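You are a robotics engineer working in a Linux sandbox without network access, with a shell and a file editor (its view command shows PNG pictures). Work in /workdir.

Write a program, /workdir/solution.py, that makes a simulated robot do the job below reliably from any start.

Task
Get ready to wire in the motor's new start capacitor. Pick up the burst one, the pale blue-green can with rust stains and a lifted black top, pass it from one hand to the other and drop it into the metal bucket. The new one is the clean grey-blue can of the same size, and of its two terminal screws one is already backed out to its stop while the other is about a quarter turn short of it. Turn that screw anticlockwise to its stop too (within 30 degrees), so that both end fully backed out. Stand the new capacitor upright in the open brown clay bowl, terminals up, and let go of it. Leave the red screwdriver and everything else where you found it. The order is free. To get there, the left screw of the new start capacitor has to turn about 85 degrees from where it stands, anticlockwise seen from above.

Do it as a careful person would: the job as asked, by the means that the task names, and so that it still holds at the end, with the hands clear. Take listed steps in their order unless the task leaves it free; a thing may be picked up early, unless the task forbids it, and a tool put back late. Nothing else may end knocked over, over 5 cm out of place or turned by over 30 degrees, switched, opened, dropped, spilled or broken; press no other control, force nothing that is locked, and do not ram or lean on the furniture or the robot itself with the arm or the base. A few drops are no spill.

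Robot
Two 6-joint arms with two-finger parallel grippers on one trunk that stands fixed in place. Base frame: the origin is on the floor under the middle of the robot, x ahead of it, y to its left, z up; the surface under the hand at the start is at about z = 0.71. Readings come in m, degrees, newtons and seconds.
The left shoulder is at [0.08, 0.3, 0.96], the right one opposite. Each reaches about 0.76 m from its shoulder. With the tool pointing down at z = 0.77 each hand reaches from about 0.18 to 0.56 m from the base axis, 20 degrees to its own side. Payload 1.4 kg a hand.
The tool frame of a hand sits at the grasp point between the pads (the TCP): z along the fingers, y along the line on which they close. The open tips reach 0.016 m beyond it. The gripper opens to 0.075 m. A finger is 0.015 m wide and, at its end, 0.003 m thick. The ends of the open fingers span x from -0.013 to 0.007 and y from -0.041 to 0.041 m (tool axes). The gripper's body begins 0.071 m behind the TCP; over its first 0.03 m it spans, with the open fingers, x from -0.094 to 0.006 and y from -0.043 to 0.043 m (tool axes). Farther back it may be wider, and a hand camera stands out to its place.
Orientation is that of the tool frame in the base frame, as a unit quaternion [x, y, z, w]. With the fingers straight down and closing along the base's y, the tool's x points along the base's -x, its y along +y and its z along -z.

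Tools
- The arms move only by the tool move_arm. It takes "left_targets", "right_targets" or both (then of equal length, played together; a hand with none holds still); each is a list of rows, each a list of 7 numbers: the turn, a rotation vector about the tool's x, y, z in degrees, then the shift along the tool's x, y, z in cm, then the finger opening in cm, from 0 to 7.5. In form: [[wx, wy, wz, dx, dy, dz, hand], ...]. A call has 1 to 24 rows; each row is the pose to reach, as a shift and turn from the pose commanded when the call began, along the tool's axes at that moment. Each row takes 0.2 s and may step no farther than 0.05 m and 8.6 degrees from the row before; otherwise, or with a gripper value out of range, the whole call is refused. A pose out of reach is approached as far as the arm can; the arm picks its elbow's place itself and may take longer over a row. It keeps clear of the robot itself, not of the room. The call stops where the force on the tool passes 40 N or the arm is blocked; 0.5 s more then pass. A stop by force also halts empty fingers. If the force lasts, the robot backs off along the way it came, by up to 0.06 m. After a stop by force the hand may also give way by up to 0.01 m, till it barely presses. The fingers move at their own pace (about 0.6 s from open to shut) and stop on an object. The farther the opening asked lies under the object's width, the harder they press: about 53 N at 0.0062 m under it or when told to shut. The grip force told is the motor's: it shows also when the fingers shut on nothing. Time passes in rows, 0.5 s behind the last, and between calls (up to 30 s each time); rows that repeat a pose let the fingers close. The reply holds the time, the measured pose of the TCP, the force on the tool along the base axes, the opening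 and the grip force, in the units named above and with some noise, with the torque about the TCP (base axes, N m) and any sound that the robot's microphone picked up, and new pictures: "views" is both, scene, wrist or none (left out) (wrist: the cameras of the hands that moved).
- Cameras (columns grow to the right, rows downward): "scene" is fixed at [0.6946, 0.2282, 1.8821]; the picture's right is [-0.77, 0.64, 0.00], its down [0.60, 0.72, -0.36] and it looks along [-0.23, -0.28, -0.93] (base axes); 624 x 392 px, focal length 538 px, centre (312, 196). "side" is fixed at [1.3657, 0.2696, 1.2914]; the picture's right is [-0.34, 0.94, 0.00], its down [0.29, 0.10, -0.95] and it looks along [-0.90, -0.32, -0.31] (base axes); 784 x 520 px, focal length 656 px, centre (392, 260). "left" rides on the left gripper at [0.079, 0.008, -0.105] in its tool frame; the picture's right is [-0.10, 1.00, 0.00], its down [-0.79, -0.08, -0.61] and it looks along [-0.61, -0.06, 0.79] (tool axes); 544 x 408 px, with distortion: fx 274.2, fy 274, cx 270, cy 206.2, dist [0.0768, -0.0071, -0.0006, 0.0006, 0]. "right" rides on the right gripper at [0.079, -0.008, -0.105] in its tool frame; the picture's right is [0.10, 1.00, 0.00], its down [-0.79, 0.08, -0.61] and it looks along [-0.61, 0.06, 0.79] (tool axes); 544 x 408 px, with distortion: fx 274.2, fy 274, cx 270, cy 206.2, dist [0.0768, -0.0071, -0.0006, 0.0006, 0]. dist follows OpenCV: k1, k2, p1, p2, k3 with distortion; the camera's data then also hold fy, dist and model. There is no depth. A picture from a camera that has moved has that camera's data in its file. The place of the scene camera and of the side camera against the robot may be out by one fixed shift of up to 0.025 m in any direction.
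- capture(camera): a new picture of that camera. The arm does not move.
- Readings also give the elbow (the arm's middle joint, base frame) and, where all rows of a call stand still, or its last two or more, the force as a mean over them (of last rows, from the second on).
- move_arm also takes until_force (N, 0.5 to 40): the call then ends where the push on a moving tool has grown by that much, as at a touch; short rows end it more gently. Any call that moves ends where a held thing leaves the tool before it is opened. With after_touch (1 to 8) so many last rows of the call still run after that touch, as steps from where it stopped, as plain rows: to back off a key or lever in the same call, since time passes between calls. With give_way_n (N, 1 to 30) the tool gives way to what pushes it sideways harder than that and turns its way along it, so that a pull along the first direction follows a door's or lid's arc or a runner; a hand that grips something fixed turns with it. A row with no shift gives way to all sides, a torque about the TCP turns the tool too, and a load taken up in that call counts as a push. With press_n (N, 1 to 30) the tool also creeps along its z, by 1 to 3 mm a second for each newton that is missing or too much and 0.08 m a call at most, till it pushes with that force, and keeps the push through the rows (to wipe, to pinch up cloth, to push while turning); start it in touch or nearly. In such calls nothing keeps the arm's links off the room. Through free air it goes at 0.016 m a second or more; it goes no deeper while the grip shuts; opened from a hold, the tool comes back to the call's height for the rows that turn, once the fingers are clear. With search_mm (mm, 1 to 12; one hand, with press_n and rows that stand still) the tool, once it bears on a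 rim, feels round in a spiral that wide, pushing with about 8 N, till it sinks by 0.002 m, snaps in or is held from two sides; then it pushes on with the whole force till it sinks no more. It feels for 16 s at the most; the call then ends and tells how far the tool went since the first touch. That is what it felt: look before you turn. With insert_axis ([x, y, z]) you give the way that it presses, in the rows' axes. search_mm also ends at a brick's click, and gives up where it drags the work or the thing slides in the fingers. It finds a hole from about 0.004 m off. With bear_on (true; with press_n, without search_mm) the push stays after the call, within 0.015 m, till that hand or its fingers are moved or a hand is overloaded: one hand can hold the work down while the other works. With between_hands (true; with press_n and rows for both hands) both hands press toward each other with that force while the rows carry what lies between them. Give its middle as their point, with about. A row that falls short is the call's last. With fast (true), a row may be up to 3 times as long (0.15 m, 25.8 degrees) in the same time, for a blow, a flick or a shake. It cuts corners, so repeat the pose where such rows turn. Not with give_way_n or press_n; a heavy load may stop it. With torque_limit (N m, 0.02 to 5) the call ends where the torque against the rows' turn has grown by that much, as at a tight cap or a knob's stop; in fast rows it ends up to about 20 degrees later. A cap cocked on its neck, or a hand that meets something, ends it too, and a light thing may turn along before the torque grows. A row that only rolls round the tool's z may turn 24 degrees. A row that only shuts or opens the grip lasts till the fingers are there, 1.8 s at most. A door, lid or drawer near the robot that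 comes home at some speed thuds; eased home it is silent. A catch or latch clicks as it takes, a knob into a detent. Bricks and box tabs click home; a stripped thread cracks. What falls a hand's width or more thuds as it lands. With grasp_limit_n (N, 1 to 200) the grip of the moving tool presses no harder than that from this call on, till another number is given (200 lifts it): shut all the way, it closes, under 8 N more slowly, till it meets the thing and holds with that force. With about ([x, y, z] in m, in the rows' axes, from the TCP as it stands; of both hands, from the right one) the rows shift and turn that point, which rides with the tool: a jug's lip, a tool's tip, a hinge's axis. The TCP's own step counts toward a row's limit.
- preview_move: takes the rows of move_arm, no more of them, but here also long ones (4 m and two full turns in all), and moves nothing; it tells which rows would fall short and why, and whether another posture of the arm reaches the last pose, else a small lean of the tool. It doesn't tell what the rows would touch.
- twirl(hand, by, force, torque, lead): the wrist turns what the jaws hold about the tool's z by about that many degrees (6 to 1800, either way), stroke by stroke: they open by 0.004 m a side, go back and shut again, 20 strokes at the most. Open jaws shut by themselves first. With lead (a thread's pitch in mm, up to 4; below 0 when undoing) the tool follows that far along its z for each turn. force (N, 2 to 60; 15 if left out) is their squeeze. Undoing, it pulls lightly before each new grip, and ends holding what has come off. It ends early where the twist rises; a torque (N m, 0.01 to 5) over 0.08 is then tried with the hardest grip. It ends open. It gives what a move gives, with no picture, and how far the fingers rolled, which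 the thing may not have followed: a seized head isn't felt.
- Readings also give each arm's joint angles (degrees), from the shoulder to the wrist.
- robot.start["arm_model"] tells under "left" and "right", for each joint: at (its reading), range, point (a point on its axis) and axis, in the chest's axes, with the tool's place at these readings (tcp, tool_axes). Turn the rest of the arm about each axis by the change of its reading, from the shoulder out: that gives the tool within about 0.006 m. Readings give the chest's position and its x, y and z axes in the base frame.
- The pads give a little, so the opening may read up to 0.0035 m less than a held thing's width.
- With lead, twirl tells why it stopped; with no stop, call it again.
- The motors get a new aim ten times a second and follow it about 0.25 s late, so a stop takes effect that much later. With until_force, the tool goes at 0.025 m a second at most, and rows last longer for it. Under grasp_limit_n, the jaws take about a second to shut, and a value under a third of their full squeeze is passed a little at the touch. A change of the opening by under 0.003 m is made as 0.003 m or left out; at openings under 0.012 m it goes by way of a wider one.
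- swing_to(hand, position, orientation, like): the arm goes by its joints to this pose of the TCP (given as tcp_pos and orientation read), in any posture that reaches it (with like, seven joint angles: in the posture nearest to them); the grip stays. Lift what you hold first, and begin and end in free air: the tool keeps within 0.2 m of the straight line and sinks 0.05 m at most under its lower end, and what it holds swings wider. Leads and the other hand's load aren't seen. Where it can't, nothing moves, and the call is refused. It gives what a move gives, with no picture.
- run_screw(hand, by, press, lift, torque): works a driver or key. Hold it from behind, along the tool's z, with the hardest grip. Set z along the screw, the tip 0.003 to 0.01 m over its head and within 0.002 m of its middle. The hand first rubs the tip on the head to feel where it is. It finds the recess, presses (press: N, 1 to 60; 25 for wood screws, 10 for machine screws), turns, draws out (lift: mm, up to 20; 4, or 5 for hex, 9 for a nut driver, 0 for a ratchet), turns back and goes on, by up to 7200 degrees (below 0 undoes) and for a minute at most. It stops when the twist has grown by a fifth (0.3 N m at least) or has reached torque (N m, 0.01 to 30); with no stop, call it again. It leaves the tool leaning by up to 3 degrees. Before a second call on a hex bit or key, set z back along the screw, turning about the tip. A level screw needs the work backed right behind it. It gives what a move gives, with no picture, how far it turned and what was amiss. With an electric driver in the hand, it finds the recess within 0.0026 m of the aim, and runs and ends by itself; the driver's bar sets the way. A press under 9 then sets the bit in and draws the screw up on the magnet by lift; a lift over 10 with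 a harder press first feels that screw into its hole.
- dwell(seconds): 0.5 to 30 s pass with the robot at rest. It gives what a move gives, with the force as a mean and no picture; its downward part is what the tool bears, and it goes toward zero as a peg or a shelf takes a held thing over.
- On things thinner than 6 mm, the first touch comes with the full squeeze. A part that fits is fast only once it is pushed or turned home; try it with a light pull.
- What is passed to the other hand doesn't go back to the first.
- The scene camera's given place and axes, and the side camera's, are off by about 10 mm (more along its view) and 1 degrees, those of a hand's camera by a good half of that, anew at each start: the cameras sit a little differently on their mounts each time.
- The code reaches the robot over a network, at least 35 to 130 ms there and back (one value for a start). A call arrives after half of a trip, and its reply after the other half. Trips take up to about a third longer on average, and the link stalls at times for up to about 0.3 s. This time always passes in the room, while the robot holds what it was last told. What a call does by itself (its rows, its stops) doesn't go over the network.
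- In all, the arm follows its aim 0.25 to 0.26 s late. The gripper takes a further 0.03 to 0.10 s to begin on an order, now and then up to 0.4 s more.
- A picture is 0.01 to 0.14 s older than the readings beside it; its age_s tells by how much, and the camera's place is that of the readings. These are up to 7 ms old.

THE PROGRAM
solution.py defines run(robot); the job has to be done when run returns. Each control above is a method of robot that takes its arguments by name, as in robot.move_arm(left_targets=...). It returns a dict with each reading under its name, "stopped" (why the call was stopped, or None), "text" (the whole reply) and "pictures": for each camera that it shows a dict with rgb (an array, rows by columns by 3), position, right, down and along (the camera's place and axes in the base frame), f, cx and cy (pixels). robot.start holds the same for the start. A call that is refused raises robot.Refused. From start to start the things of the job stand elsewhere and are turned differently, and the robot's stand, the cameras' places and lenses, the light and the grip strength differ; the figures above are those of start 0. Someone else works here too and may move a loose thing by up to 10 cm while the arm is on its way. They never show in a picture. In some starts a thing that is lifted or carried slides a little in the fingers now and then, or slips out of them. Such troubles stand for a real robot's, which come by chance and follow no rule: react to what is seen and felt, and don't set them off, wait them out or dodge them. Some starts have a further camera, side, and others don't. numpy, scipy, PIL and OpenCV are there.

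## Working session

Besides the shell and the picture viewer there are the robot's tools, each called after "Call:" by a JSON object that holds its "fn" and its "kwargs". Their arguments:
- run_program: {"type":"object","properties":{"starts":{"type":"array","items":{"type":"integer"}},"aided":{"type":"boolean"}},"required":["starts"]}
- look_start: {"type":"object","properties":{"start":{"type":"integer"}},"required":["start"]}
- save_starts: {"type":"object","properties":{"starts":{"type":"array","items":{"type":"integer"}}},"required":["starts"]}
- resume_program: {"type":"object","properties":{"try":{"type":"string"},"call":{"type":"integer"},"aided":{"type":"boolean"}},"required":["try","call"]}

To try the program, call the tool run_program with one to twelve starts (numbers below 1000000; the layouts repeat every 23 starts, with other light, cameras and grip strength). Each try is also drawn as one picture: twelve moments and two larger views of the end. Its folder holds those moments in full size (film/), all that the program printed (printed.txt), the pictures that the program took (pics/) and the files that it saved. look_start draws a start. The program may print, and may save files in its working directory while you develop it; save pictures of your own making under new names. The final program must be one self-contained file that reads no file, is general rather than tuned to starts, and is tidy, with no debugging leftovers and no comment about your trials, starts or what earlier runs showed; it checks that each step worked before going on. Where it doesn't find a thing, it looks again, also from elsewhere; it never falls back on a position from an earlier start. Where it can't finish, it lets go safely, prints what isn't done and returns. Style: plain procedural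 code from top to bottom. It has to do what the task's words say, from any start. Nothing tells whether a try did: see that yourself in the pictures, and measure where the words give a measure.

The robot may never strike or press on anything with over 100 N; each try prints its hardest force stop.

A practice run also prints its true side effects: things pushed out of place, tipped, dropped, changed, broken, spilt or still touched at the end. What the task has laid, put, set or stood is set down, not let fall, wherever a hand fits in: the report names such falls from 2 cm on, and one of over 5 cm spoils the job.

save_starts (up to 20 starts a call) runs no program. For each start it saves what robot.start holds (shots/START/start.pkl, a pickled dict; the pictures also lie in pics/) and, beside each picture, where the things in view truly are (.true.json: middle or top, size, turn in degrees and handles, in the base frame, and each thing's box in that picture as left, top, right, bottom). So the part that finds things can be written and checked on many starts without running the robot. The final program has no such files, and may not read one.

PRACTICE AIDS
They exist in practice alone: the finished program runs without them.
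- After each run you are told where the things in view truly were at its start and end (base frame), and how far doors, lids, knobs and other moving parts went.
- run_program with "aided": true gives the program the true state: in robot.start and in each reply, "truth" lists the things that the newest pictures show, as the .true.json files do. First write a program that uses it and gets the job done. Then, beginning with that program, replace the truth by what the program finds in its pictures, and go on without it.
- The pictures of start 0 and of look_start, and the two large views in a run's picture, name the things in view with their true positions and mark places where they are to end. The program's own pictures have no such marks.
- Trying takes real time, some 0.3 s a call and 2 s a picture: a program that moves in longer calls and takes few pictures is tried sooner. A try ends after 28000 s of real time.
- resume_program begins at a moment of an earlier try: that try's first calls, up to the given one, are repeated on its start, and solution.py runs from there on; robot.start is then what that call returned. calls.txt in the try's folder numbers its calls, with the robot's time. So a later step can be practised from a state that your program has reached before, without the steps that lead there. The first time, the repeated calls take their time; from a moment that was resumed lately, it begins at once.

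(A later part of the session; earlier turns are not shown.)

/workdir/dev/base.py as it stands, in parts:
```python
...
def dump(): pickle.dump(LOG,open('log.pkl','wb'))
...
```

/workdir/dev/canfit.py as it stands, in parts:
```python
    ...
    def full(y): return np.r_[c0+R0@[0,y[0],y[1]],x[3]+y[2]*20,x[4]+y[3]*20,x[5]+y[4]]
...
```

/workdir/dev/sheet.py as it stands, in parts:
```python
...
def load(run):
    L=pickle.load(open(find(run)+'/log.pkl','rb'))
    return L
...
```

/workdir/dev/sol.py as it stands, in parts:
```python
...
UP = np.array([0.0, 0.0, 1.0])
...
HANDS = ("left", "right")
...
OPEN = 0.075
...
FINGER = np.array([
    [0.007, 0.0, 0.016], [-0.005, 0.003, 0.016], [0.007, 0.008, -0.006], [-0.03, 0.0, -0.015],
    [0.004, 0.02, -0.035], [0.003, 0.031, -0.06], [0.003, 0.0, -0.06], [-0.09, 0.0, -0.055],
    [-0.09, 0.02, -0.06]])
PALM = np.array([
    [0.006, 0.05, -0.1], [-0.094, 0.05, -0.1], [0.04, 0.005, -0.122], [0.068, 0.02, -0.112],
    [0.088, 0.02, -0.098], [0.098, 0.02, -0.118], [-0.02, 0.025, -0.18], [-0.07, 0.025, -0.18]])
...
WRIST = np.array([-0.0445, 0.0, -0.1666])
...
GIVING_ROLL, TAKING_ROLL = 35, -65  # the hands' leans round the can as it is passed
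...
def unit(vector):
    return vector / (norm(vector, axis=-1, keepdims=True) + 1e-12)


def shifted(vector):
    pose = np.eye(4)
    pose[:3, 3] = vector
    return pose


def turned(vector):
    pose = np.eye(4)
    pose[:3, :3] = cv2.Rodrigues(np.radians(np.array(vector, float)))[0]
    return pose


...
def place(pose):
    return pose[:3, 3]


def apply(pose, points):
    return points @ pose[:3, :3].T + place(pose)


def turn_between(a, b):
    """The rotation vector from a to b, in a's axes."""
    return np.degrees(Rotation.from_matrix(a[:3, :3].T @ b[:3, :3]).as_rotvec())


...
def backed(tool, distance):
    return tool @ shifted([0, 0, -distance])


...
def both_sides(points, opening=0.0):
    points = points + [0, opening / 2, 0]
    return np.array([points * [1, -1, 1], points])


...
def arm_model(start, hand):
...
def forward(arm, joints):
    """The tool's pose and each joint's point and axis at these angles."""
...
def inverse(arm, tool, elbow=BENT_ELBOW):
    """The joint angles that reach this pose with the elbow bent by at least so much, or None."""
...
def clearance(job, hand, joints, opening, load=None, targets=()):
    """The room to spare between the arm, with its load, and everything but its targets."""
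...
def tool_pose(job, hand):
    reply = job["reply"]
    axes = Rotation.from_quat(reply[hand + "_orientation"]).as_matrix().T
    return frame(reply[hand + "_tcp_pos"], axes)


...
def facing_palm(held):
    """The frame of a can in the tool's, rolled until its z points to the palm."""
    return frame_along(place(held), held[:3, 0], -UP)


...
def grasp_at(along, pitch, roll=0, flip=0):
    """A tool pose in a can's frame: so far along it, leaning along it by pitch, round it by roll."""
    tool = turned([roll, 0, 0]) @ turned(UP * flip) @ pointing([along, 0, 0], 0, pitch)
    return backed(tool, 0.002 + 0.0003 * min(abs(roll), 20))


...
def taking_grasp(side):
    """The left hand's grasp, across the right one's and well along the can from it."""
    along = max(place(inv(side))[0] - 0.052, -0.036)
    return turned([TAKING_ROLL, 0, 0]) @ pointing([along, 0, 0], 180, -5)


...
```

```bash
cd /workdir; sed -n "236,520p" runs/017_start62/printed.txt | cut -c1-170 | grep -v "view \|set_grip\|outline\|identify\|label \|reach<\|lower<" | head -120
```

```text
    sight bowl 0.6958 [ 0.7914 -0.0983  0.786 ]
    held right 0 [-0.0001  0.0002  0.0026] [-0.9845  0.0026  0.1755] [-0.0001  0.0002  0.0026] [-0.9845  0.0026  0.1755]
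    held right 0.3544 [0.0064 0.     0.0236] [-0.9812 -0.0045  0.193 ] [-0.0001  0.0002  0.0026] [-0.9845  0.0026  0.1755]
  167 t252.5 r rise<travel p [ 0.38  -0.192  0.784] err [ -7.  -3. -10.] [ 0.2  1.7 -0.2] F [1.3, -0.1, -4.5] o 0.0468 q [ 18.  29. 114.  27.  90.   4.]
  168 t253.6 r travel<lay_down p [ 0.383 -0.192  0.787] err [-4. -1. -7.] [0.4 1.  0.1] F [2.0, 1.4, -3.7] o 0.0468 q [ 17.  29. 115.  26.  87.   2.]
  175 t263.3 r rise<lower p [ 0.387 -0.191  0.756] err [-2. -1.  0.] [-0.   0.6  0.1] F [1.6, 0.9, 0.9] o 0.0468 q [ 17.  33. 116.  20.  87.   2.]
  177 t267.0 r lay_down<over_bowl p [ 0.373 -0.198  0.819] err [-4. -0. -5.] [-0.   0.8  0.1] F [-0.7, 0.4, -1.5] o 0.0619 q [ 16.  22. 116.  31.  87.   2.]
stand_new_can: the bowl can't be reached with this hold
  179 t270.8 r recover<attempt p [ 0.363 -0.204  0.877] err [-3. -0. -6.] [0.1 0.9 0.1] F [0.0, 0.4, -2.0] o 0.0749 q [ 16.  14. 112.  43.  87.   1.]
  181 t275.3 r travel<park p [ 0.298 -0.418  0.896] err [-2.  2. -4.] [0.  0.7 0.2] F [0.3, 0.6, -1.4] o 0.0749 q [-26.  12. 111.  58.  90.  -1.]
  182 t278.2 r travel<look_at_can p [ 0.358 -0.199  0.853] err [ 1. -0.  2.] [-0.1 -0.   0.1] F [0.6, 0.1, 0.9] o 0.0749 q [ 19.  12. 121.  32.  90.   0.]
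    found new [ 0.3833 -0.1866  0.7314] [ 0.9639  0.266  -0.0061] [-0.0036  0.0357  0.9994]
    sight bowl 0.6964 [ 0.7914 -0.0983  0.786 ]
  186 t284.2 r travel<pick_up p [ 0.424 -0.175  0.83 ] err [-0. -0.  2.] [ 0.2 -0.7 -0.3] F [-6.3, -2.1, 0.6] o 0.0749 q [18. 48. 72. 67. 90.  3.]
  TEXT stopped in row 4 (right hand): the held thing left the tool; the commanded pose is now the measured one
  197 t298.4 r rise<pick_up p [ 0.41  -0.182  0.788] err [0. 0. 0.] [0. 0. 0.] F [-0.1, -0.5, 0.1] o 0.0 q [18. 51. 78. 61. 90.  3.]
stand_new_can: stopped in row 4 (right hand): the held thing left the tool; the commanded pose is now the measured one
  199 t302.0 r recover<attempt p [ 0.417 -0.179  0.841] err [-3. -1. -7.] [ 0.1  0.9 -0. ] F [-0.1, -0.5, -2.1] o 0.0061 q [18. 50. 69. 73. 90.  3.]
  201 t306.9 r travel<park p [ 0.301 -0.42   0.899] err [ 1. -0. -1.] [0.3 0.3 0.1] F [3.2, -0.1, -0.1] o 0.0745 q [-26.  12. 110.  58.  90.  -1.]
  202 t309.8 r travel<look_at_can p [ 0.349 -0.201  0.85 ] err [-0. -1. -1.] [-0.3  0.5 -0. ] F [4.0, 0.6, 0.0] o 0.0745 q [ 19.  11. 123.  32.  90.  -0.]
    found new [ 0.3816 -0.1863  0.7318] [ 0.9677  0.2519 -0.0089] [-0.0258  0.134   0.9907]
    sight bowl 0.6958 [ 0.7914 -0.0984  0.786 ]
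  206 t315.7 r travel<pick_up p [ 0.423 -0.175  0.831] err [-0.  1.  3.] [ 0.1 -0.4 -0.5] F [-5.5, -2.4, -0.5] o 0.0745 q [18. 48. 72. 67. 90.  3.]
  TEXT stopped in row 4 (right hand): the held thing left the tool; the commanded pose is now the measured one
  214 t326.2 r rise<pick_up p [ 0.402 -0.184  0.782] err [0. 0. 0.] [0. 0. 0.] F [-0.5, -0.2, -0.1] o 0.0 q [18. 51. 81. 59. 89.  4.]
stand_new_can: stopped in row 4 (right hand): the held thing left the tool; the commanded pose is now the measured one
  216 t330.0 r recover<attempt p [ 0.409 -0.182  0.834] err [-3. -1. -7.] [0.1 1.  0. ] F [0.2, 0.0, -2.3] o 0.0061 q [18. 49. 72. 71. 89.  4.]
  218 t334.9 r travel<park p [ 0.3   -0.42   0.898] err [ 1.  0. -2.] [ 0.2  0.1 -0. ] F [4.1, -1.1, -0.2] o 0.0749 q [-26.  12. 110.  58.  90.  -1.]
  219 t337.7 r travel<look_at_can p [ 0.345 -0.201  0.85 ] err [ 0. -0. -1.] [-0.1  0.4 -0. ] F [6.1, 2.1, -0.5] o 0.0749 q [ 19.  10. 124.  31.  90.  -0.]
    end 144 0.1501
    inked 3 0
  221 t339.8 r travel<look_at_can p [ 0.358 -0.242  0.848] err [-1. -0.  1.] [-0.1 -0.  -0.2] F [-3.2, -0.4, -0.4] o 0.0749 q [ 11.  10. 124.  31.  90.  -0.]
    end 144 0.1772
    inked 125 0
    found new [ 0.3903 -0.2366  0.733 ] [ 0.9738  0.2245 -0.036 ] [ 0.174  -0.8375 -0.5181]
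    sight bowl 0.6979 [ 0.7913 -0.0984  0.786 ]
  225 t345.6 r travel<pick_up p [ 0.432 -0.227  0.831] err [-0. -0.  3.] [ 0.1 -0.8  0.2] F [-5.3, -1.3, 0.0] o 0.0749 q [11. 47. 74. 66. 90. -1.]
    end 0 0
    inked 366 0
    end 0 0
    inked 447 0
  235 t358.0 r rise<pick_up p [ 0.413 -0.232  0.781] err [-0.  0. -9.] [ 0.1  0.2 -0.2] F [0.5, 0.6, -3.9] o 0.049 q [11. 50. 83. 57. 90. -2.]
    held right 0.9355 [0.0285 0.     0.009 ] [-0.9909  0.0045 -0.1348] [0.0293 0.     0.0073] [-0.9901  0.     -0.1405]
    sight bowl 0.6976 [ 0.7914 -0.0984  0.786 ]
    held right 0.9844 [0.027  0.0001 0.0095] [-0.9945  0.0079 -0.1046] [0.0285 0.     0.009 ] [-0.9909  0.0045 -0.1348]
  239 t360.2 r travel<lay_down p [ 0.412 -0.179  0.774] err [ 0.  2. -3.] [-1.1 -0.6  0.5] F [-4.3, -2.2, -1.2] o 0.049 q [ 25.  52.  81.  56. 108.  14.]
  246 t370.1 r rise<lower p [ 0.41  -0.182  0.74 ] err [2. 2. 2.] [-0.4 -0.6  0.2] F [0.0, -1.1, 0.3] o 0.049 q [ 25.  57.  80.  53. 109.  13.]
  248 t373.9 r lay_down<over_bowl p [ 0.408 -0.161  0.796] err [-3. -4. -7.] [ 0.5  1.  -0.4] F [0.7, -0.7, -1.0] o 0.0619 q [ 28.  54.  72.  67. 108.  16.]
stand_new_can: the bowl can't be reached with this hold
  250 t377.7 r recover<attempt p [ 0.412 -0.139  0.855] err [ 0. -3. -4.] [ 0.9  0.3 -0.4] F [4.2, 2.0, -1.7] o 0.0749 q [ 30.  54.  59.  80. 108.  18.]
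  252 t382.7 r travel<park p [ 0.299 -0.42   0.898] err [-1.  0. -2.] [0.7 0.3 0.1] F [3.2, -0.6, -0.1] o 0.0749 q [-26.  12. 110.  58.  91.  -1.]
  253 t385.4 r travel<look_at_can p [ 0.354 -0.202  0.852] err [ 1. -0.  1.] [-0.3  0.2 -0.1] F [0.5, -0.2, 1.3] o 0.0749 q [ 18.  11. 122.  32.  90.  -0.]
    end 144 0.1791
    inked 497 0
    found new [ 0.3851 -0.1944  0.7326] [ 0.9585  0.2828 -0.0369] [ 0.2154 -0.8026 -0.5563]
    sight bowl 0.6954 [ 0.7913 -0.0984  0.786 ]
  257 t391.2 r travel<pick_up p [ 0.426 -0.181  0.831] err [-0.  1.  3.] [ 0.1 -0.6 -0.5] F [-5.8, -1.1, 0.3] o 0.0749 q [18. 48. 72. 67. 90.  1.]
    end 0 0
    inked 600 0
    end 0 0
    inked 792 0
  267 t403.1 r rise<pick_up p [ 0.41 -0.19  0.78] err [  0.   0. -10.] [ 0.1  0.2 -0.1] F [1.6, 0.7, -4.9] o 0.0493 q [17. 51. 80. 58. 90.  2.]
    held right 0.9677 [0.0275 0.0001 0.0083] [-0.9915  0.0095 -0.1296] [ 0.0291 -0.      0.0066] [-0.9905  0.     -0.1376]
    sight bowl 0.6957 [ 0.7914 -0.0984  0.786 ]
    held right 0.9683 [0.0265 0.0001 0.0088] [-0.9934  0.0096 -0.1142] [0.0275 0.0001 0.0083] [-0.9915  0.0095 -0.1296]
  271 t405.2 r travel<lay_down p [ 0.414 -0.18   0.774] err [ 3.  2. -1.] [-1.  -0.9  0.5] F [-4.1, -1.8, 0.3] o 0.0493 q [ 25.  53.  80.  57. 108.  14.]
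  278 t415.2 r rise<lower p [ 0.41  -0.182  0.74 ] err [4. 3. 4.] [-0.7 -0.9  0.6] F [1.3, 1.0, 2.3] o 0.0493 q [ 25.  58.  80.  54. 108.  14.]
  280 t419.2 r lay_down<over_bowl p [ 0.406 -0.162  0.795] err [-2. -3. -6.] [ 0.5  1.  -0.5] F [-0.4, -0.4, -1.4] o 0.0623 q [ 28.  55.  72.  67. 108.  16.]
stand_new_can: the bowl can't be reached with this hold
  282 t422.9 r recover<attempt p [ 0.411 -0.139  0.851] err [ 0. -3. -5.] [ 0.7  0.5 -0.2] F [-0.7, -0.4, -1.2] o 0.0749 q [ 30.  54.  60.  80. 108.  19.]
  284 t428.0 r travel<park p [ 0.3   -0.421  0.899] err [ 0. -1. -1.] [0.3 0.3 0.2] F [3.7, -1.0, 1.0] o 0.0749 q [-26.  12. 110.  58.  90.  -1.]
  285 t430.7 r travel<look_at_can p [ 0.354 -0.202  0.85 ] err [ 0. -0. -1.] [-0.2  0.3 -0.1] F [0.8, -0.3, -0.9] o 0.0749 q [ 18.  11. 122.  32.  90.  -0.]
    found new [ 0.3848 -0.1871  0.7312] [ 0.9613  0.2754 -0.0024] [ 0.2735 -0.9536  0.1261]
    sight bowl 0.6941 [ 0.7914 -0.0984  0.786 ]
  289 t436.3 r travel<pick_up p [ 0.427 -0.175  0.831] err [1. 0. 3.] [ 0.1 -0.7 -0.5] F [-5.1, -1.4, 0.4] o 0.0749 q [18. 49. 71. 68. 90.  2.]
    end 0 0
    inked 1656 0
  299 t448.4 r rise<pick_up p [ 0.408 -0.184  0.777] err [  1.   0. -11.] [ 0.3 -0.1 -0.1] F [1.5, 0.8, -3.0] o 0.0493 q [18. 52. 79. 59. 90.  2.]
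    held right 0.9683 [0.0269 0.0003 0.0089] [-0.992   0.0054 -0.1264] [0.0291 0.     0.0071] [-0.99    0.     -0.1412]
    sight bowl 0.6952 [ 0.7914 -0.0984  0.786 ]
    held right 1.0 [0.0269 0.0003 0.0089] [-0.9918  0.0053 -0.1274] [0.0269 0.0003 0.0089] [-0.992   0.0054 -0.1264]
  304 t455.5 r travel<put_in_bowl p [ 0.781 -0.098  0.895] err [ -5.   2. -19.] [-0.4  3.9  0.1] F [-0.7, -0.6, 0.2] o 0.0493 q [ 16.  74.  41. -14.  90.   0.]
    held right 0.7903 [0.027  0.0003 0.0112] [-0.9786  0.0002 -0.2059] [0.0269 0.0003 0.0089] [-0.9918  0.0053 -0.1274]
  306 t457.1 r put_in_bowl<stand_new_can p [ 0.785 -0.099  0.88 ] err [ -7.   3. -23.] [-0.7  3.5  0.1] F [-9.9, -2.2, -0.4] o 0.0493 q [ 15.  78.  37. -13.  90.   0.]
    still bowl 0.485 0.9427
    held right 0.7581 [0.0272 0.0002 0.0111] [-0.9771 -0.0009 -0.2129] [0.027  0.0003 0.0112] [-0.9786  0.0002 -0.2059]
  317 t471.3 r rise<lower p [ 0.784 -0.101  0.797] err [ -4.  -1. -20.] [ 0.3  2.3 -0.1] F [9.4, 2.3, -4.4] o 0.0493 q [ 15.  89.  34. -22.  90.  -0.]
  319 t475.6 r put_in_bowl<stand_new_can p [ 0.73  -0.116  0.83 ] err [ -1.  -0. -11.] [ 0.2  1.  -0.1] F [5.7, 1.9, -2.8] o 0.0749 q [ 15.  67.  74. -42.  90.  -0.]
  320 t477.9 r travel<look_at_can p [ 0.687 -0.127  0.815] err [ -3.  -1. -14.] [ 0.1  1.  -0.3] F [0.4, 0.4, -3.1] o 0.0749 q [ 15.  59.  74. -11.  90.  -0.]
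    end 144 0.7955
    inked 721 397
    found new [ 0.7856 -0.0988  0.7631] [-0.0781 -0.0386  0.9962] [ 0.743  -0.6685  0.0323]
    sight bowl 0.6952 [ 0.7912 -0.0985  0.786 ]
    stands [-0.0056 -0.0003 -0.0229] [-0.0781 -0.0386  0.9962]
  323 t482.0 r travel<park p [ 0.304 -0.42   0.898] err [ 4. -0. -2.] [ 0.3 -0.1 -0. ] F [3.5, -1.5, -0.2] o 0.0749 q [-26.  12. 110.  58.  90.  -1.]
Done: the new capacitor stands in the bowl
```

```bash
cd /workdir; cat > dev/probe_body.py <<'EOF'

def _run(robot):
    import re
    rob = robot.r; start = rob.start
    job = {"reply": start, "arm": {hand: arm_model(start, hand) for hand in HANDS}}
    rng = np.random.default_rng(0); out = []
    hand = 'left'; arm = job['arm'][hand]; aim = tool_pose(job, hand)
    n = 0
    while n < 260:
        q = np.array([rng.uniform(20, 100), rng.uniform(0, 70), rng.uniform(80, 135), rng.uniform(-70, 70), rng.uniform(50, 125), rng.uniform(-90, 90)])
        a = forward(arm, q)[0]
        if not (0.24 < place(a)[0] < 0.5 and 0.74 < place(a)[2] < 1.15 and -0.15 < place(a)[1] < 0.25): continue
        w = apply(a, WRIST)
        if w[0] < 0.22: continue
        d = unit(np.array([-1, rng.uniform(-0.6, 0.6), rng.uniform(-0.3, 0.3)]))
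        poses = [shifted(d * 0.007 * k) @ a for k in range(24)]
        qs = [inverse(arm, p, 0) for p in poses]
        if qs[0] is None or norm(qs[0] - q) > 1: continue
        rows = [np.r_[turn_between(aim, p), 100 * place(inv(aim) @ p), 7.5].tolist() for p in poses]
        try: text = rob.preview_move(left_targets=rows)['text']
        except rob.Refused as e: text = 'REFUSED ' + str(e)
        if n < 4: print(text[:700])
        out.append((poses, qs, text)); n += 1
    pickle.dump((job['arm'], out), open('body.pkl', 'wb'))
EOF
python3 dev/build.py dev/probe_body.py
```

```text
1509 lines
```

Call:
{"fn": "run_program", "kwargs": {"starts": [1]}}

```text
start 1: the program ran to its end; ended at 31 s after 260 calls; force stops 0; side effects: none; picture: runs/018_start1/film.png
truly, at the start (base frame, m): burst start capacitor middle [0.511, -0.19, 0.735], turned -90.0 degrees; metal bucket middle [0.654, 0.366, 0.841], turned 28.0 degrees; left screw of the new start capacitor middle [0.583, -0.04, 0.737], turned to 1110.0 degrees (shut 0.0, open 1200.0); new start capacitor middle [0.529, -0.05, 0.735], turned -90.0 degrees; clay bowl middle [0.775, -0.154, 0.748], turned -62.0 degrees; red screwdriver middle [0.502, -0.397, 0.723], turned -90.0 degrees; metal bucket handle middle [0.697, 0.284, 0.946], turned to 93.0 degrees (shut 93.0, open -93.0); right screw of the new start capacitor middle [0.583, -0.059, 0.737], turned to 1200.0 degrees (shut 0.0, open 1200.0)
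truly, at the end (base frame, m): burst start capacitor middle [0.511, -0.19, 0.735], turned -90.0 degrees; metal bucket middle [0.654, 0.366, 0.841], turned 28.0 degrees; left screw of the new start capacitor middle [0.583, -0.04, 0.737], turned to 1110.0 degrees (shut 0.0, open 1200.0); new start capacitor middle [0.529, -0.05, 0.735], turned -90.0 degrees; clay bowl middle [0.775, -0.154, 0.748], turned -62.0 degrees; red screwdriver middle [0.502, -0.397, 0.723], turned -90.0 degrees; metal bucket handle middle [0.697, 0.284, 0.946], turned to 93.0 degrees (shut 93.0, open -93.0); right screw of the new start capacitor middle [0.583, -0.059, 0.737], turned to 1200.0 degrees (shut 0.0, open 1200.0)
truly, parts that move: left screw of the new start capacitor turns from 0 (shut) to 1200 (open) degrees: 1110 at the start, 1110 to 1110 on the way, 1110 at the end; metal bucket handle turns from 93 (shut) to -93 (open) degrees: 93 at the start, 93 to 93 on the way, 93 at the end; right screw of the new start capacitor turns from 0 (shut) to 1200 (open) degrees: 1200 at the start, 1200 to 1200 on the way, 1200 at the end
every row is in reach
every row is in reach
every row is in reach
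every row is in reach
```

```bash
cd /workdir/dev; cat > t2.py <<'EOF'
import pickle,re,collections,numpy as np
from sol import *
np.set_printoptions(precision=3,suppress=True,linewidth=200)
arms,out=pickle.load(open('../runs/018_start1/body.pkl','rb'))
arm=arms['left']
c=collections.Counter(); shown=0
rows=[]
for poses,qs,text in out:
    key=re.sub(r'[-\d.]+','N',text)[:110]; c[key]+=1
    if 'body' in text and shown<3: print(text[:600]); shown+=1
for k,v in c.most_common(8): print(v,k)
print(arm['points'],arm['limits'])
EOF
python3 t2.py
```

```text
left hand would fall short: row 7, 8, 9, 10, 11, 12, 13, 14, 15, 16, 17, 18, 19, 20, 21, 22, 23, 24 (row 7: the arm would meet the robot's body; short by 0.007 m and 0.0 degrees; no clear posture reaches the last pose from here)
left hand would fall short: row 1, 2, 3, 4, 5, 6, 7, 8, 9, 10, 11, 12, 13, 14, 15, 16, 17, 18, 19, 20, 21, 22, 23, 24 (row 1: the arm would meet the robot's body; short by 0.056 m and 5.0 degrees; no clear posture reaches the last pose from here)
left hand would fall short: row 16, 17, 18, 19, 20, 21, 22, 23, 24 (row 16: the arm would meet the robot's body; short by 0.006 m and 0.0 degrees; no clear posture reaches the last pose from here; it does with the tool turned by [-21.0, 1.0, -21.0] degrees about the base axes)
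159 every row is in reach
8 left hand would fall short: row N, N, N, N, N, N, N, N, N (row N: the arm would meet the robot's body; short b
8 left hand would fall short: row N (row N: the arm would meet the robot's body; short by N m and N degrees; no 
8 left hand would fall short: row N, N, N, N, N (row N: the arm would meet the robot's body; short by N m and N 
7 left hand would fall short: row N, N, N, N, N, N, N, N, N, N, N, N, N, N, N (row N: the arm would meet the rob
7 left hand would fall short: row N, N, N, N, N, N (row N: the arm would meet the robot's body; short by N m and
7 left hand would fall short: row N, N (row N: the arm would meet the robot's body; short by N m and N degrees; 
7 left hand would fall short: row N, N, N, N, N, N, N, N, N, N, N, N (row N: the arm would meet the robot's body
[[0.06  0.3   0.919]
 [0.08  0.3   0.96 ]
 [0.199 0.299 1.196]
 [0.441 0.298 1.126]
 [0.481 0.298 1.052]
 [0.442 0.298 1.017]] [[-145.  170.]
 [ -85.  115.]
 [   5.  172.]
 [ -85.   85.]
 [   5.  175.]
 [-115.  115.]]
```

```bash
cd /workdir/dev; cat > t2.py <<'EOF'
import pickle,re,collections,numpy as np
from sol import *
import matplotlib; matplotlib.use('Agg'); import matplotlib.pyplot as plt
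np.set_printoptions(precision=3,suppress=True,linewidth=200)
arms,out=pickle.load(open('../runs/018_start1/body.pkl','rb'))
arm=arms['left']
def pts(q):
    tool,links,_=forward(arm,q)
    L=np.linspace(links[2:5],links[3:6],5).reshape(-1,3)
    P=apply(tool,np.r_[both_sides(FINGER,OPEN).reshape(-1,3),both_sides(PALM).reshape(-1,3)])
    return L,P
free=[];hit=[]
for poses,qs,text in out:
    m=re.search(r"row (\d+): the arm would meet the robot's body",text)
    if m:
        k=int(m.group(1))-1
        if k>0 and qs[k] is not None: hit.append(qs[k])
        free+=[q for q in qs[:k:2] if q is not None]
    elif 'every row' in text: free+=[q for q in qs[::2] if q is not None]
print(len(free),len(hit))
F=[pts(q) for q in free]; H=[pts(q) for q in hit]
pickle.dump((F,H),open('body_pts.pkl','wb'))
fig,ax=plt.subplots(2,2,figsize=(12,10))
for j in (0,1):
    A=np.concatenate([f[j] for f in F])
    ax[j,0].plot(A[:,1],A[:,0],'g.',ms=1); ax[j,1].plot(A[:,0],A[:,2],'g.',ms=1)
    for h in H:
        p=h[j][np.argmin(norm(h[j][:,:2],axis=1))]; ax[j,0].plot(p[1],p[0],'r.'); ax[j,1].plot(p[0],p[2],'r.')
    ax[j,0].set_aspect('equal'); ax[j,0].grid(); ax[j,1].grid()
plt.savefig('m1.png',dpi=80)
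EOF
python3 t2.py
```

```text
Traceback (most recent call last):
  File "/workdir/dev/t2.py", line 3, in <module>
    import matplotlib; matplotlib.use('Agg'); import matplotlib.pyplot as plt
    ^^^^^^^^^^^^^^^^^
ModuleNotFoundError: No module named 'matplotlib'
```

View /workdir/dev/m1.png

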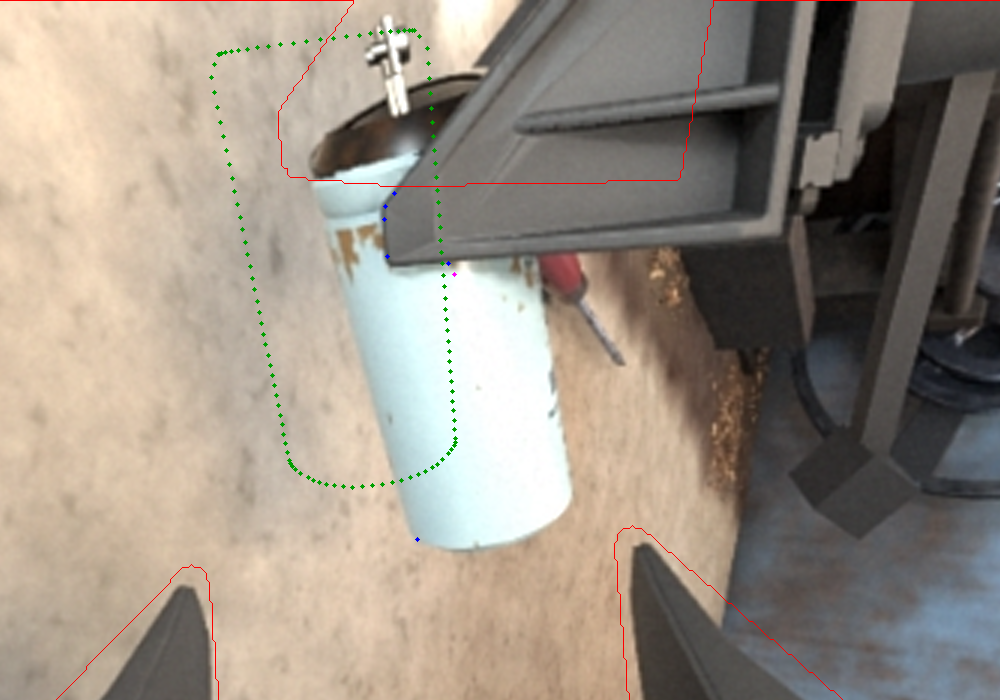

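```bash
cd /workdir/dev; sed -i '/matplotlib/d; /^fig,ax/,$d' t2.py; cat >> t2.py <<'EOF'
def feat(f):
    L,P=f
    return L[:,0].min(), P[:,0].min(), norm(L[:,:2],axis=1).min(), norm(P[:,:2],axis=1).min()
a=np.array([feat(f) for f in F]); b=np.array([feat(f) for f in H])
print(np.percentile(a,(0,1,5),axis=0)); print(np.percentile(b,(0,5,50,95,100),axis=0))
for h in H[:60]:
    L,P=h; i=np.argmin(norm(L[:,:2],axis=1)); j=np.argmin(norm(P[:,:2],axis=1))
    print(i%3,i//3,L[i],round(norm(L[i,:2]),3),'|',j,P[j],round(norm(P[j,:2]),3))
EOF
python3 t2.py
```

```text
2663 96
[[-0.053 -0.024  0.069  0.02 ]
 [ 0.008  0.04   0.106  0.062]
 [ 0.043  0.082  0.146  0.1  ]]
[[0.044 0.009 0.103 0.041]
 [0.065 0.054 0.142 0.077]
 [0.131 0.146 0.22  0.161]
 [0.209 0.165 0.287 0.218]
 [0.244 0.194 0.312 0.272]]
0 1 [0.172 0.229 1.176] 0.286 | 8 [0.195 0.098 0.905] 0.218
0 2 [0.173 0.098 1.08 ] 0.199 | 23 [ 0.157 -0.051  0.803] 0.165
0 2 [0.164 0.201 1.125] 0.259 | 23 [0.155 0.095 0.865] 0.182
0 2 [0.153 0.243 1.117] 0.287 | 24 [0.207 0.177 0.934] 0.272
1 0 [0.176 0.21  1.032] 0.275 | 23 [0.163 0.169 0.836] 0.234
0 3 [0.162 0.065 1.006] 0.174 | 25 [0.141 0.02  0.865] 0.143
0 1 [0.166 0.063 1.058] 0.178 | 25 [ 0.186 -0.064  0.828] 0.197
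0 3 [0.191 0.116 1.097] 0.223 | 5 [ 0.144 -0.001  0.908] 0.144
0 2 [0.169 0.129 1.16 ] 0.212 | 31 [ 0.088 -0.003  0.996] 0.088
0 1 [0.147 0.236 1.183] 0.278 | 23 [0.14  0.063 0.98 ] 0.154
0 2 [0.169 0.15  1.144] 0.226 | 23 [0.09  0.101 0.956] 0.136
2 4 [0.189 0.033 0.947] 0.192 | 19 [ 0.13  -0.013  0.963] 0.13
0 0 [0.133 0.257 1.216] 0.289 | 23 [0.116 0.133 0.941] 0.176
0 2 [0.163 0.077 1.028] 0.18 | 25 [0.161 0.    0.824] 0.161
1 0 [0.209 0.226 0.914] 0.308 | 23 [0.167 0.091 0.828] 0.19
0 0 [0.197 0.17  1.163] 0.261 | 23 [0.166 0.076 0.822] 0.183
0 3 [0.162 0.054 0.996] 0.171 | 25 [ 0.148 -0.011  0.863] 0.149
0 2 [0.17  0.118 1.09 ] 0.207 | 23 [0.154 0.04  0.815] 0.159
0 0 [0.166 0.111 1.136] 0.2 | 22 [0.158 0.027 0.859] 0.16
0 0 [0.199 0.16  1.156] 0.256 | 10 [ 0.163 -0.02   0.835] 0.165
0 2 [0.161 0.056 1.074] 0.17 | 18 [ 0.16  -0.039  0.824] 0.165
2 4 [0.201 0.094 0.993] 0.222 | 8 [0.14  0.013 0.983] 0.14
0 3 [0.179 0.179 1.072] 0.253 | 23 [0.153 0.105 0.85 ] 0.186
2 4 [0.207 0.077 0.911] 0.221 | 23 [0.065 0.057 0.903] 0.086
0 2 [0.179 0.093 1.11 ] 0.201 | 23 [ 0.154 -0.059  0.862] 0.165
0 2 [0.15  0.069 1.028] 0.165 | 32 [ 0.167 -0.015  0.844] 0.168
0 2 [0.184 0.183 1.127] 0.26 | 31 [0.115 0.059 0.966] 0.129
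0 2 [0.17  0.193 1.128] 0.257 | 31 [0.135 0.049 0.881] 0.144
0 1 [0.168 0.093 1.08 ] 0.192 | 19 [ 0.166 -0.095  0.86 ] 0.191
1 0 [0.129 0.007 1.077] 0.129 | 23 [ 0.048 -0.019  0.893] 0.051
0 0 [0.165 0.205 1.194] 0.263 | 23 [0.104 0.109 0.912] 0.15
1 3 [0.151 0.058 0.963] 0.162 | 31 [ 0.055 -0.047  0.868] 0.072
0 0 [0.214 0.173 1.154] 0.275 | 5 [0.166 0.102 0.809] 0.195
0 2 [0.163 0.199 1.149] 0.257 | 19 [0.195 0.115 0.916] 0.226
0 3 [0.14  0.047 1.113] 0.148 | 19 [ 0.109 -0.     0.921] 0.109
0 1 [0.183 0.153 1.141] 0.238 | 23 [0.147 0.094 0.854] 0.174
0 1 [0.172 0.142 1.154] 0.224 | 5 [0.149 0.091 0.887] 0.175
0 2 [0.135 0.024 1.144] 0.137 | 5 [ 0.119 -0.057  0.914] 0.132
0 1 [0.183 0.135 1.133] 0.228 | 23 [ 0.16  -0.046  0.863] 0.166
1 1 [0.102 0.009 1.056] 0.103 | 25 [ 0.07  -0.02   1.012] 0.073
0 1 [0.179 0.183 1.151] 0.256 | 23 [0.13  0.035 0.948] 0.135
0 0 [0.21  0.185 1.163] 0.28 | 9 [0.135 0.069 0.76 ] 0.151
0 3 [0.172 0.177 1.087] 0.247 | 23 [0.093 0.078 0.888] 0.121
0 0 [0.168 0.102 1.126] 0.196 | 31 [ 0.118 -0.118  0.896] 0.167
0 1 [0.166 0.069 1.116] 0.18 | 31 [ 0.086 -0.025  0.875] 0.09
0 2 [0.19  0.161 1.116] 0.249 | 22 [0.118 0.099 0.901] 0.154
0 2 [0.186 0.169 1.112] 0.251 | 19 [0.169 0.112 0.866] 0.202
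0 2 [0.177 0.092 1.093] 0.2 | 19 [0.156 0.066 0.854] 0.169
0 1 [0.163 0.09  1.108] 0.186 | 8 [ 0.168 -0.003  0.764] 0.168
0 2 [0.166 0.117 1.113] 0.203 | 23 [0.16  0.02  0.825] 0.162
0 1 [0.16  0.074 1.101] 0.176 | 19 [0.156 0.015 0.811] 0.156
0 2 [0.191 0.113 1.089] 0.222 | 23 [0.158 0.045 0.801] 0.164
0 2 [0.162 0.065 1.046] 0.175 | 23 [ 0.148 -0.098  0.788] 0.177
2 0 [0.114 0.012 0.998] 0.114 | 25 [0.075 0.024 0.963] 0.079
1 0 [0.184 0.152 0.894] 0.238 | 23 [0.172 0.043 0.725] 0.177
0 0 [0.205 0.195 1.171] 0.283 | 1 [0.152 0.083 0.726] 0.173
0 0 [0.175 0.239 1.2  ] 0.296 | 23 [0.163 0.141 0.792] 0.216
0 3 [0.166 0.063 1.067] 0.178 | 25 [ 0.154 -0.003  0.948] 0.154
0 3 [0.2   0.146 1.116] 0.247 | 5 [0.15  0.037 0.935] 0.154
0 2 [0.147 0.056 1.046] 0.157 | 32 [ 0.153 -0.028  0.855] 0.156
```

```bash
cd /workdir/dev; cat > t3.py <<'EOF'
import pickle,itertools,numpy as np
from sol import *
np.set_printoptions(precision=3,suppress=True,linewidth=200)
F,H=pickle.load(open('body_pts.pkl','rb'))
def arr(S): return np.array([np.r_[P,L] for L,P in S])
A,B=arr(F),arr(H); girth=np.r_[np.zeros(len(F[0][1])),np.full(15,0.04)]
def gap(X,c): return (np.max([X[...,0]-c[0],np.abs(X[...,1])-c[1],X[...,2]-c[2]],0)-girth).min(1)
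res=[]
for c in itertools.product((0.16,0.17,0.18,0.19,0.2),(0.14,0.17,0.2,0.23),(0.95,1.0,1.05,1.1)):
    res.append(((gap(B,c)>0).sum(),(gap(A,c)<0).mean().round(3),c))
for r in sorted(res,key=lambda r:r[0]+20*r[1])[:12]: print(r)
arms,out=pickle.load(open('../runs/018_start1/body.pkl','rb'))
for q in ([72,31,132,-46,115,-80],[73,28,136,-46,116,-79]):
    tool,links,_=forward(arms['left'],np.array(q,float)); P=apply(tool,np.r_[both_sides(FINGER,OPEN).reshape(-1,3),both_sides(PALM).reshape(-1,3)])
    print(P[P[:,0].argmin()],links[2:])
EOF
python3 t3.py
```

```text
(np.int64(1), np.float64(0.201), (0.17, 0.23, 0.95))
(np.int64(1), np.float64(0.248), (0.18, 0.2, 0.95))
(np.int64(2), np.float64(0.199), (0.17, 0.2, 0.95))
(np.int64(1), np.float64(0.25), (0.18, 0.23, 0.95))
(np.int64(1), np.float64(0.28), (0.17, 0.2, 1.0))
(np.int64(1), np.float64(0.282), (0.17, 0.23, 1.0))
(np.int64(0), np.float64(0.336), (0.18, 0.2, 1.0))
(np.int64(0), np.float64(0.338), (0.18, 0.23, 1.0))
(np.int64(1), np.float64(0.289), (0.19, 0.17, 0.95))
(np.int64(2), np.float64(0.244), (0.18, 0.17, 0.95))
(np.int64(1), np.float64(0.295), (0.19, 0.2, 0.95))
(np.int64(3), np.float64(0.196), (0.17, 0.17, 0.95))
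[ 0.135 -0.035  0.918] [[ 0.108  0.152  1.186]
 [ 0.148  0.029  0.97 ]
 [ 0.174 -0.051  0.971]
 [ 0.192 -0.056  0.921]]
[ 0.124 -0.022  0.922] [[ 0.102  0.162  1.193]
 [ 0.139  0.043  0.974]
 [ 0.163 -0.038  0.974]
 [ 0.181 -0.042  0.925]]
```

```bash
cd /workdir/dev; cat > t4.py <<'EOF'
import pickle,itertools,numpy as np
from sheet import load
from sol import *
np.set_printoptions(precision=3,suppress=True,linewidth=200)
L=load('017_start63'); job=L[27][2]; job['seen']={}
girth=None
def body(hand,q):
    tool,links,_=forward(job['arm'][hand],q)
    P=apply(tool,np.r_[both_sides(FINGER,OPEN).reshape(-1,3),both_sides(PALM).reshape(-1,3)]); Lk=np.linspace(links[2:5],links[3:6],5).reshape(-1,3)
    X=np.r_[P,Lk]; g=np.r_[np.zeros(len(P)),np.full(15,0.04)]
    return (np.max([X[:,0]-0.17,np.abs(X[:,1])-0.2,X[:,2]-0.97],0)-g).min()
def margins(hand,tools):
    m=[]
    for t in tools:
        q=inverse(job['arm'][hand],t,0)
        if q is None: return None
        lo,hi=job['arm'][hand]['limits'].T
        m.append((q[2],np.minimum(q-lo,hi-q)[[0,1,3,4,5]].min(),body(hand,q),clearance(job,hand,q,OPEN)))
    return np.min(m,0)
res=[]
sides=[facing_palm(inv(grasp_at(0.028,p))) for p in (8,25)]
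for x,y,z,yaw in itertools.product((0.40,0.43,0.46,0.49,0.52),(-0.2,-0.15,-0.1,-0.05,0),(0.815,),(10,20,30,40,50,60)):
    can=shifted([x,y,z])@turned(UP*yaw); ms=[]
    for side in sides:
        giver,taker=can@turned([GIVING_ROLL,0,0])@inv(side),can@taking_grasp(side)
        ms+=[margins('right',[giver,backed(giver,0.08)]),margins('left',[taker,backed(taker,0.12)])]
    if any(m is None for m in ms): continue
    res.append(((x,y,z,yaw),np.min(ms[::2],0),np.min(ms[1::2],0)))
def score(r):
    m=np.minimum(r[1],r[2]); return min((m[0]-30)/25,m[1]/15,(m[2]+0.02)/0.04)
for r in sorted(res,key=score)[::-1][:14]: print(r)
print([r for r in res if r[0] in((0.40,-0.15,0.815,40),(0.40,-0.2,0.815,40))])
EOF
python3 t4.py
```

```text
((0.46, -0.1, 0.815, 20), array([52.514, 14.478,  0.089,  0.068]), array([118.63 ,  12.053,   0.015,   0.058]))
((0.43, -0.2, 0.815, 10), array([78.672, 23.271,  0.107,  0.068]), array([102.082,  11.11 ,   0.019,   0.058]))
((0.4, -0.2, 0.815, 10), array([89.467, 27.304,  0.098,  0.068]), array([107.306,  12.997,   0.01 ,   0.058]))
((0.43, -0.2, 0.815, 20), array([66.036, 12.089,  0.121,  0.068]), array([100.49 ,  19.183,   0.008,   0.058]))
((0.46, -0.15, 0.815, 20), array([52.431, 10.232,  0.094,  0.068]), array([107.764,  15.162,   0.012,   0.058]))
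((0.4, -0.15, 0.815, 10), array([92.155, 33.435,  0.098,  0.068]), array([119.196,  10.067,   0.008,   0.058]))
((0.46, -0.2, 0.815, 10), array([65.844, 18.026,  0.115,  0.068]), array([96.145,  9.331,  0.043,  0.058]))
((0.43, -0.15, 0.815, 20), array([68.606, 17.641,  0.121,  0.068]), array([113.123,  16.973,   0.003,   0.058]))
((0.43, -0.15, 0.815, 10), array([81.534, 29.193,  0.104,  0.068]), array([113.959,   7.988,   0.016,   0.058]))
((0.46, -0.05, 0.815, 20), array([49.189, 17.015,  0.086,  0.068]), array([127.926,   7.82 ,   0.019,   0.058]))
((0.49, -0.2, 0.815, 10), array([48.74 , 10.42 ,  0.094,  0.068]), array([89.4  ,  7.653,  0.041,  0.058]))
((0.43, -0.1, 0.815, 20), array([68.685, 22.156,  0.117,  0.068]), array([124.083,  13.991,  -0.003,   0.058]))
((0.46, -0.15, 0.815, 10), array([69.094, 23.879,  0.116,  0.068]), array([108.101,   6.118,   0.039,   0.058]))
((0.4, -0.1, 0.815, 10), array([92.746, 38.713,  0.095,  0.068]), array([129.58 ,   5.953,   0.003,   0.058]))
[((0.4, -0.15, 0.815, 40), array([56.312,  1.59 ,  0.109,  0.068]), array([108.991,  31.61 ,  -0.042,   0.058]))]
```

```bash
cd /workdir; for d in runs/00[3-9]* runs/014* runs/017*; do echo "== $d"; grep -h "found \|isn't where\|was moved\|left the tool\|slipped" $d/printed.txt | cut -c1-120 | head -7; done 2>/dev/null | head -120
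```

```text
== runs/003_start0
== runs/004_start1
Refused: it found no way there; nothing moved
== runs/005_start1
== runs/006_start1
== runs/007_start1
== runs/008_start1
== runs/008_start8
== runs/009_start1
== runs/014_start1
    found burst [ 0.4994 -0.1869  0.735 ] [ 0.9997  0.0248 -0.0001] [-0.0055  0.219  -0.9757]
    found new [ 0.5186 -0.0448  0.7335] [0.9998 0.0207 0.0083] [-0.0081 -0.0103  0.9999]
    found new [ 0.3892 -0.187   0.7329] [0.9652 0.2615 0.005 ] [-0.0024 -0.0105  0.9999]
    found new [ 0.3902 -0.1961  0.7327] [0.9103 0.414  0.0069] [-0.0026 -0.0108  0.9999]
    found new [ 0.3944 -0.1903  0.7328] [0.9649 0.2627 0.0063] [ 0.0745 -0.2966  0.9521]
    found new [ 0.3881 -0.1893  0.7329] [0.9663 0.2575 0.0051] [-0.0027 -0.0095  1.    ]
    found new [ 0.3838 -0.19    0.7333] [0.9673 0.2534 0.0055] [-0.0152  0.0363  0.9992]
== runs/014_start4
    found burst [ 0.4948 -0.1426  0.7301] [ 0.9985  0.0049 -0.055 ] [-0.0547  0.2301 -0.9716]
    found new [ 0.5169 -0.0046  0.7306] [ 0.9991  0.0022 -0.0434] [0.0434 0.0052 0.999 ]
turn_screw: the new can isn't where it was
    found new [ 0.6093 -0.0209  0.7264] [ 0.9394 -0.3348 -0.0745] [ 0.1144  0.5105 -0.8523]
    found new [ 0.5997 -0.0496  0.7259] [ 0.9494 -0.3118 -0.0372] [0.2357 0.6295 0.7403]
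    found new [ 0.364  -0.14    0.7302] [-0.9603 -0.2678  0.0779] [-0.1561  0.2849 -0.9458]
    found new [ 0.3762 -0.1112  0.7311] [ 0.8655 -0.4957 -0.072 ] [ 0.1673  0.4216 -0.8912]
== runs/017_start49
    found burst [ 0.4964 -0.2404  0.7326] [ 0.9989 -0.0302 -0.0354] [ 0.0155  0.9336 -0.3579]
bin_burst_can: the burst can isn't where it was
    found burst [ 0.502  -0.1649  0.734 ] [ 0.988  -0.1325 -0.0792] [-0.1474 -0.6584 -0.7381]
    found new [ 0.5166 -0.0989  0.7304] [ 0.9996 -0.0167 -0.0211] [ 0.021  -0.0058  0.9998]
    found new [ 0.3836 -0.1936  0.7308] [ 0.9602  0.2785 -0.0186] [ 0.0452 -0.0893  0.995 ]
    found new [ 0.3856 -0.1986  0.7298] [ 0.91    0.4143 -0.0171] [ 0.0235 -0.0103  0.9997]
    found new [ 0.7354 -0.2562  0.7601] [ 0.008  -0.0333  0.9994] [-0.9974 -0.0716  0.0056]
== runs/017_start51
    found burst [ 0.5    -0.2348  0.7319] [ 0.9666 -0.0403 -0.2533] [-0.0178  0.9747 -0.2229]
    found burst [ 0.4996 -0.2342  0.7357] [ 0.9949 -0.0999 -0.0153] [ 0.0917  0.956  -0.2786]
bin_burst_can: the burst can isn't where it was
    found burst [ 0.4914 -0.1606  0.7376] [ 0.9654  0.2607 -0.0105] [ 0.2067 -0.7886 -0.5791]
    found new [ 0.525  -0.0715  0.7351] [ 0.9724 -0.2319 -0.0275] [-0.2287 -0.9696  0.0874]
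    found new [ 0.3901 -0.1846  0.7348] [0.9619 0.2727 0.017 ] [ 0.1704 -0.6472  0.743 ]
    found new [ 0.3924 -0.1964  0.7336] [0.9666 0.2558 0.0133] [ 0.101  -0.4287  0.8978]
== runs/017_start57
    found burst [ 0.5045 -0.2386  0.7382] [ 0.9986 -0.0427  0.032 ] [ 0.0504  0.9522 -0.3012]
    found new [ 0.524  -0.0929  0.7367] [ 0.9984 -0.0446  0.0352] [-0.0368 -0.0338  0.9988]
    found new [ 0.3948 -0.1841  0.7364] [0.9652 0.2581 0.0412] [-0.0483  0.0214  0.9986]
    found new [ 0.4002 -0.1982  0.7355] [0.9201 0.3891 0.0455] [-0.0347 -0.0348  0.9988]
    found new [ 0.7698 -0.0461  0.7776] [-0.0533 -0.0686  0.9962] [ 0.7669 -0.6418 -0.0032]
== runs/017_start62
    found burst [ 0.4973 -0.1877  0.734 ] [ 0.9997 -0.0121 -0.0224] [ 0.0054  0.9609 -0.2768]
    found new [ 0.517  -0.0467  0.7326] [ 0.9998 -0.0153 -0.0132] [ 0.0128 -0.0238  0.9996]
    found new [ 0.3833 -0.1866  0.7314] [ 0.9639  0.266  -0.0061] [-0.0036  0.0357  0.9994]
  TEXT stopped in row 4 (right hand): the held thing left the tool; the commanded pose is now the measured one
stand_new_can: stopped in row 4 (right hand): the held thing left the tool; the commanded pose is now the measured one
    found new [ 0.3816 -0.1863  0.7318] [ 0.9677  0.2519 -0.0089] [-0.0258  0.134   0.9907]
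  TEXT stopped in row 4 (right hand): the held thing left the tool; the commanded pose is now the measured one
== runs/017_start63
get_ready: the bowl was moved
    found burst [ 0.555  -0.2341  0.7415] [ 0.9992 -0.0108  0.039 ] [ 0.0238  0.936  -0.3513]
    found new [ 0.5744 -0.0879  0.7384] [ 0.9989 -0.0131  0.046 ] [-0.0466 -0.0532  0.9975]
== runs/017_start68
    found burst [ 0.547  -0.1897  0.7322] [ 0.9987  0.0359 -0.0366] [-0.0471  0.9254 -0.3761]
    found burst [ 0.5468 -0.1898  0.7322] [ 0.9987  0.0362 -0.0349] [-0.0465  0.9281 -0.3694]
    found burst [ 0.5471 -0.19    0.7323] [ 0.9988  0.0358 -0.0336] [-0.0457  0.928  -0.3697]
    found burst [ 0.547  -0.1899  0.7324] [ 0.9985  0.0362 -0.04  ] [-0.0483  0.9298 -0.3649]
    found burst [ 0.5474 -0.1902  0.7324] [ 0.9987  0.0361 -0.0364] [-0.047   0.9278 -0.3702]
    found burst [ 0.547  -0.1899  0.7322] [ 0.9987  0.0358 -0.0363] [-0.0465  0.9327 -0.3577]
    found burst [ 0.5471 -0.1899  0.7323] [ 0.9987  0.0361 -0.0348] [-0.0463  0.9299 -0.3648]
```

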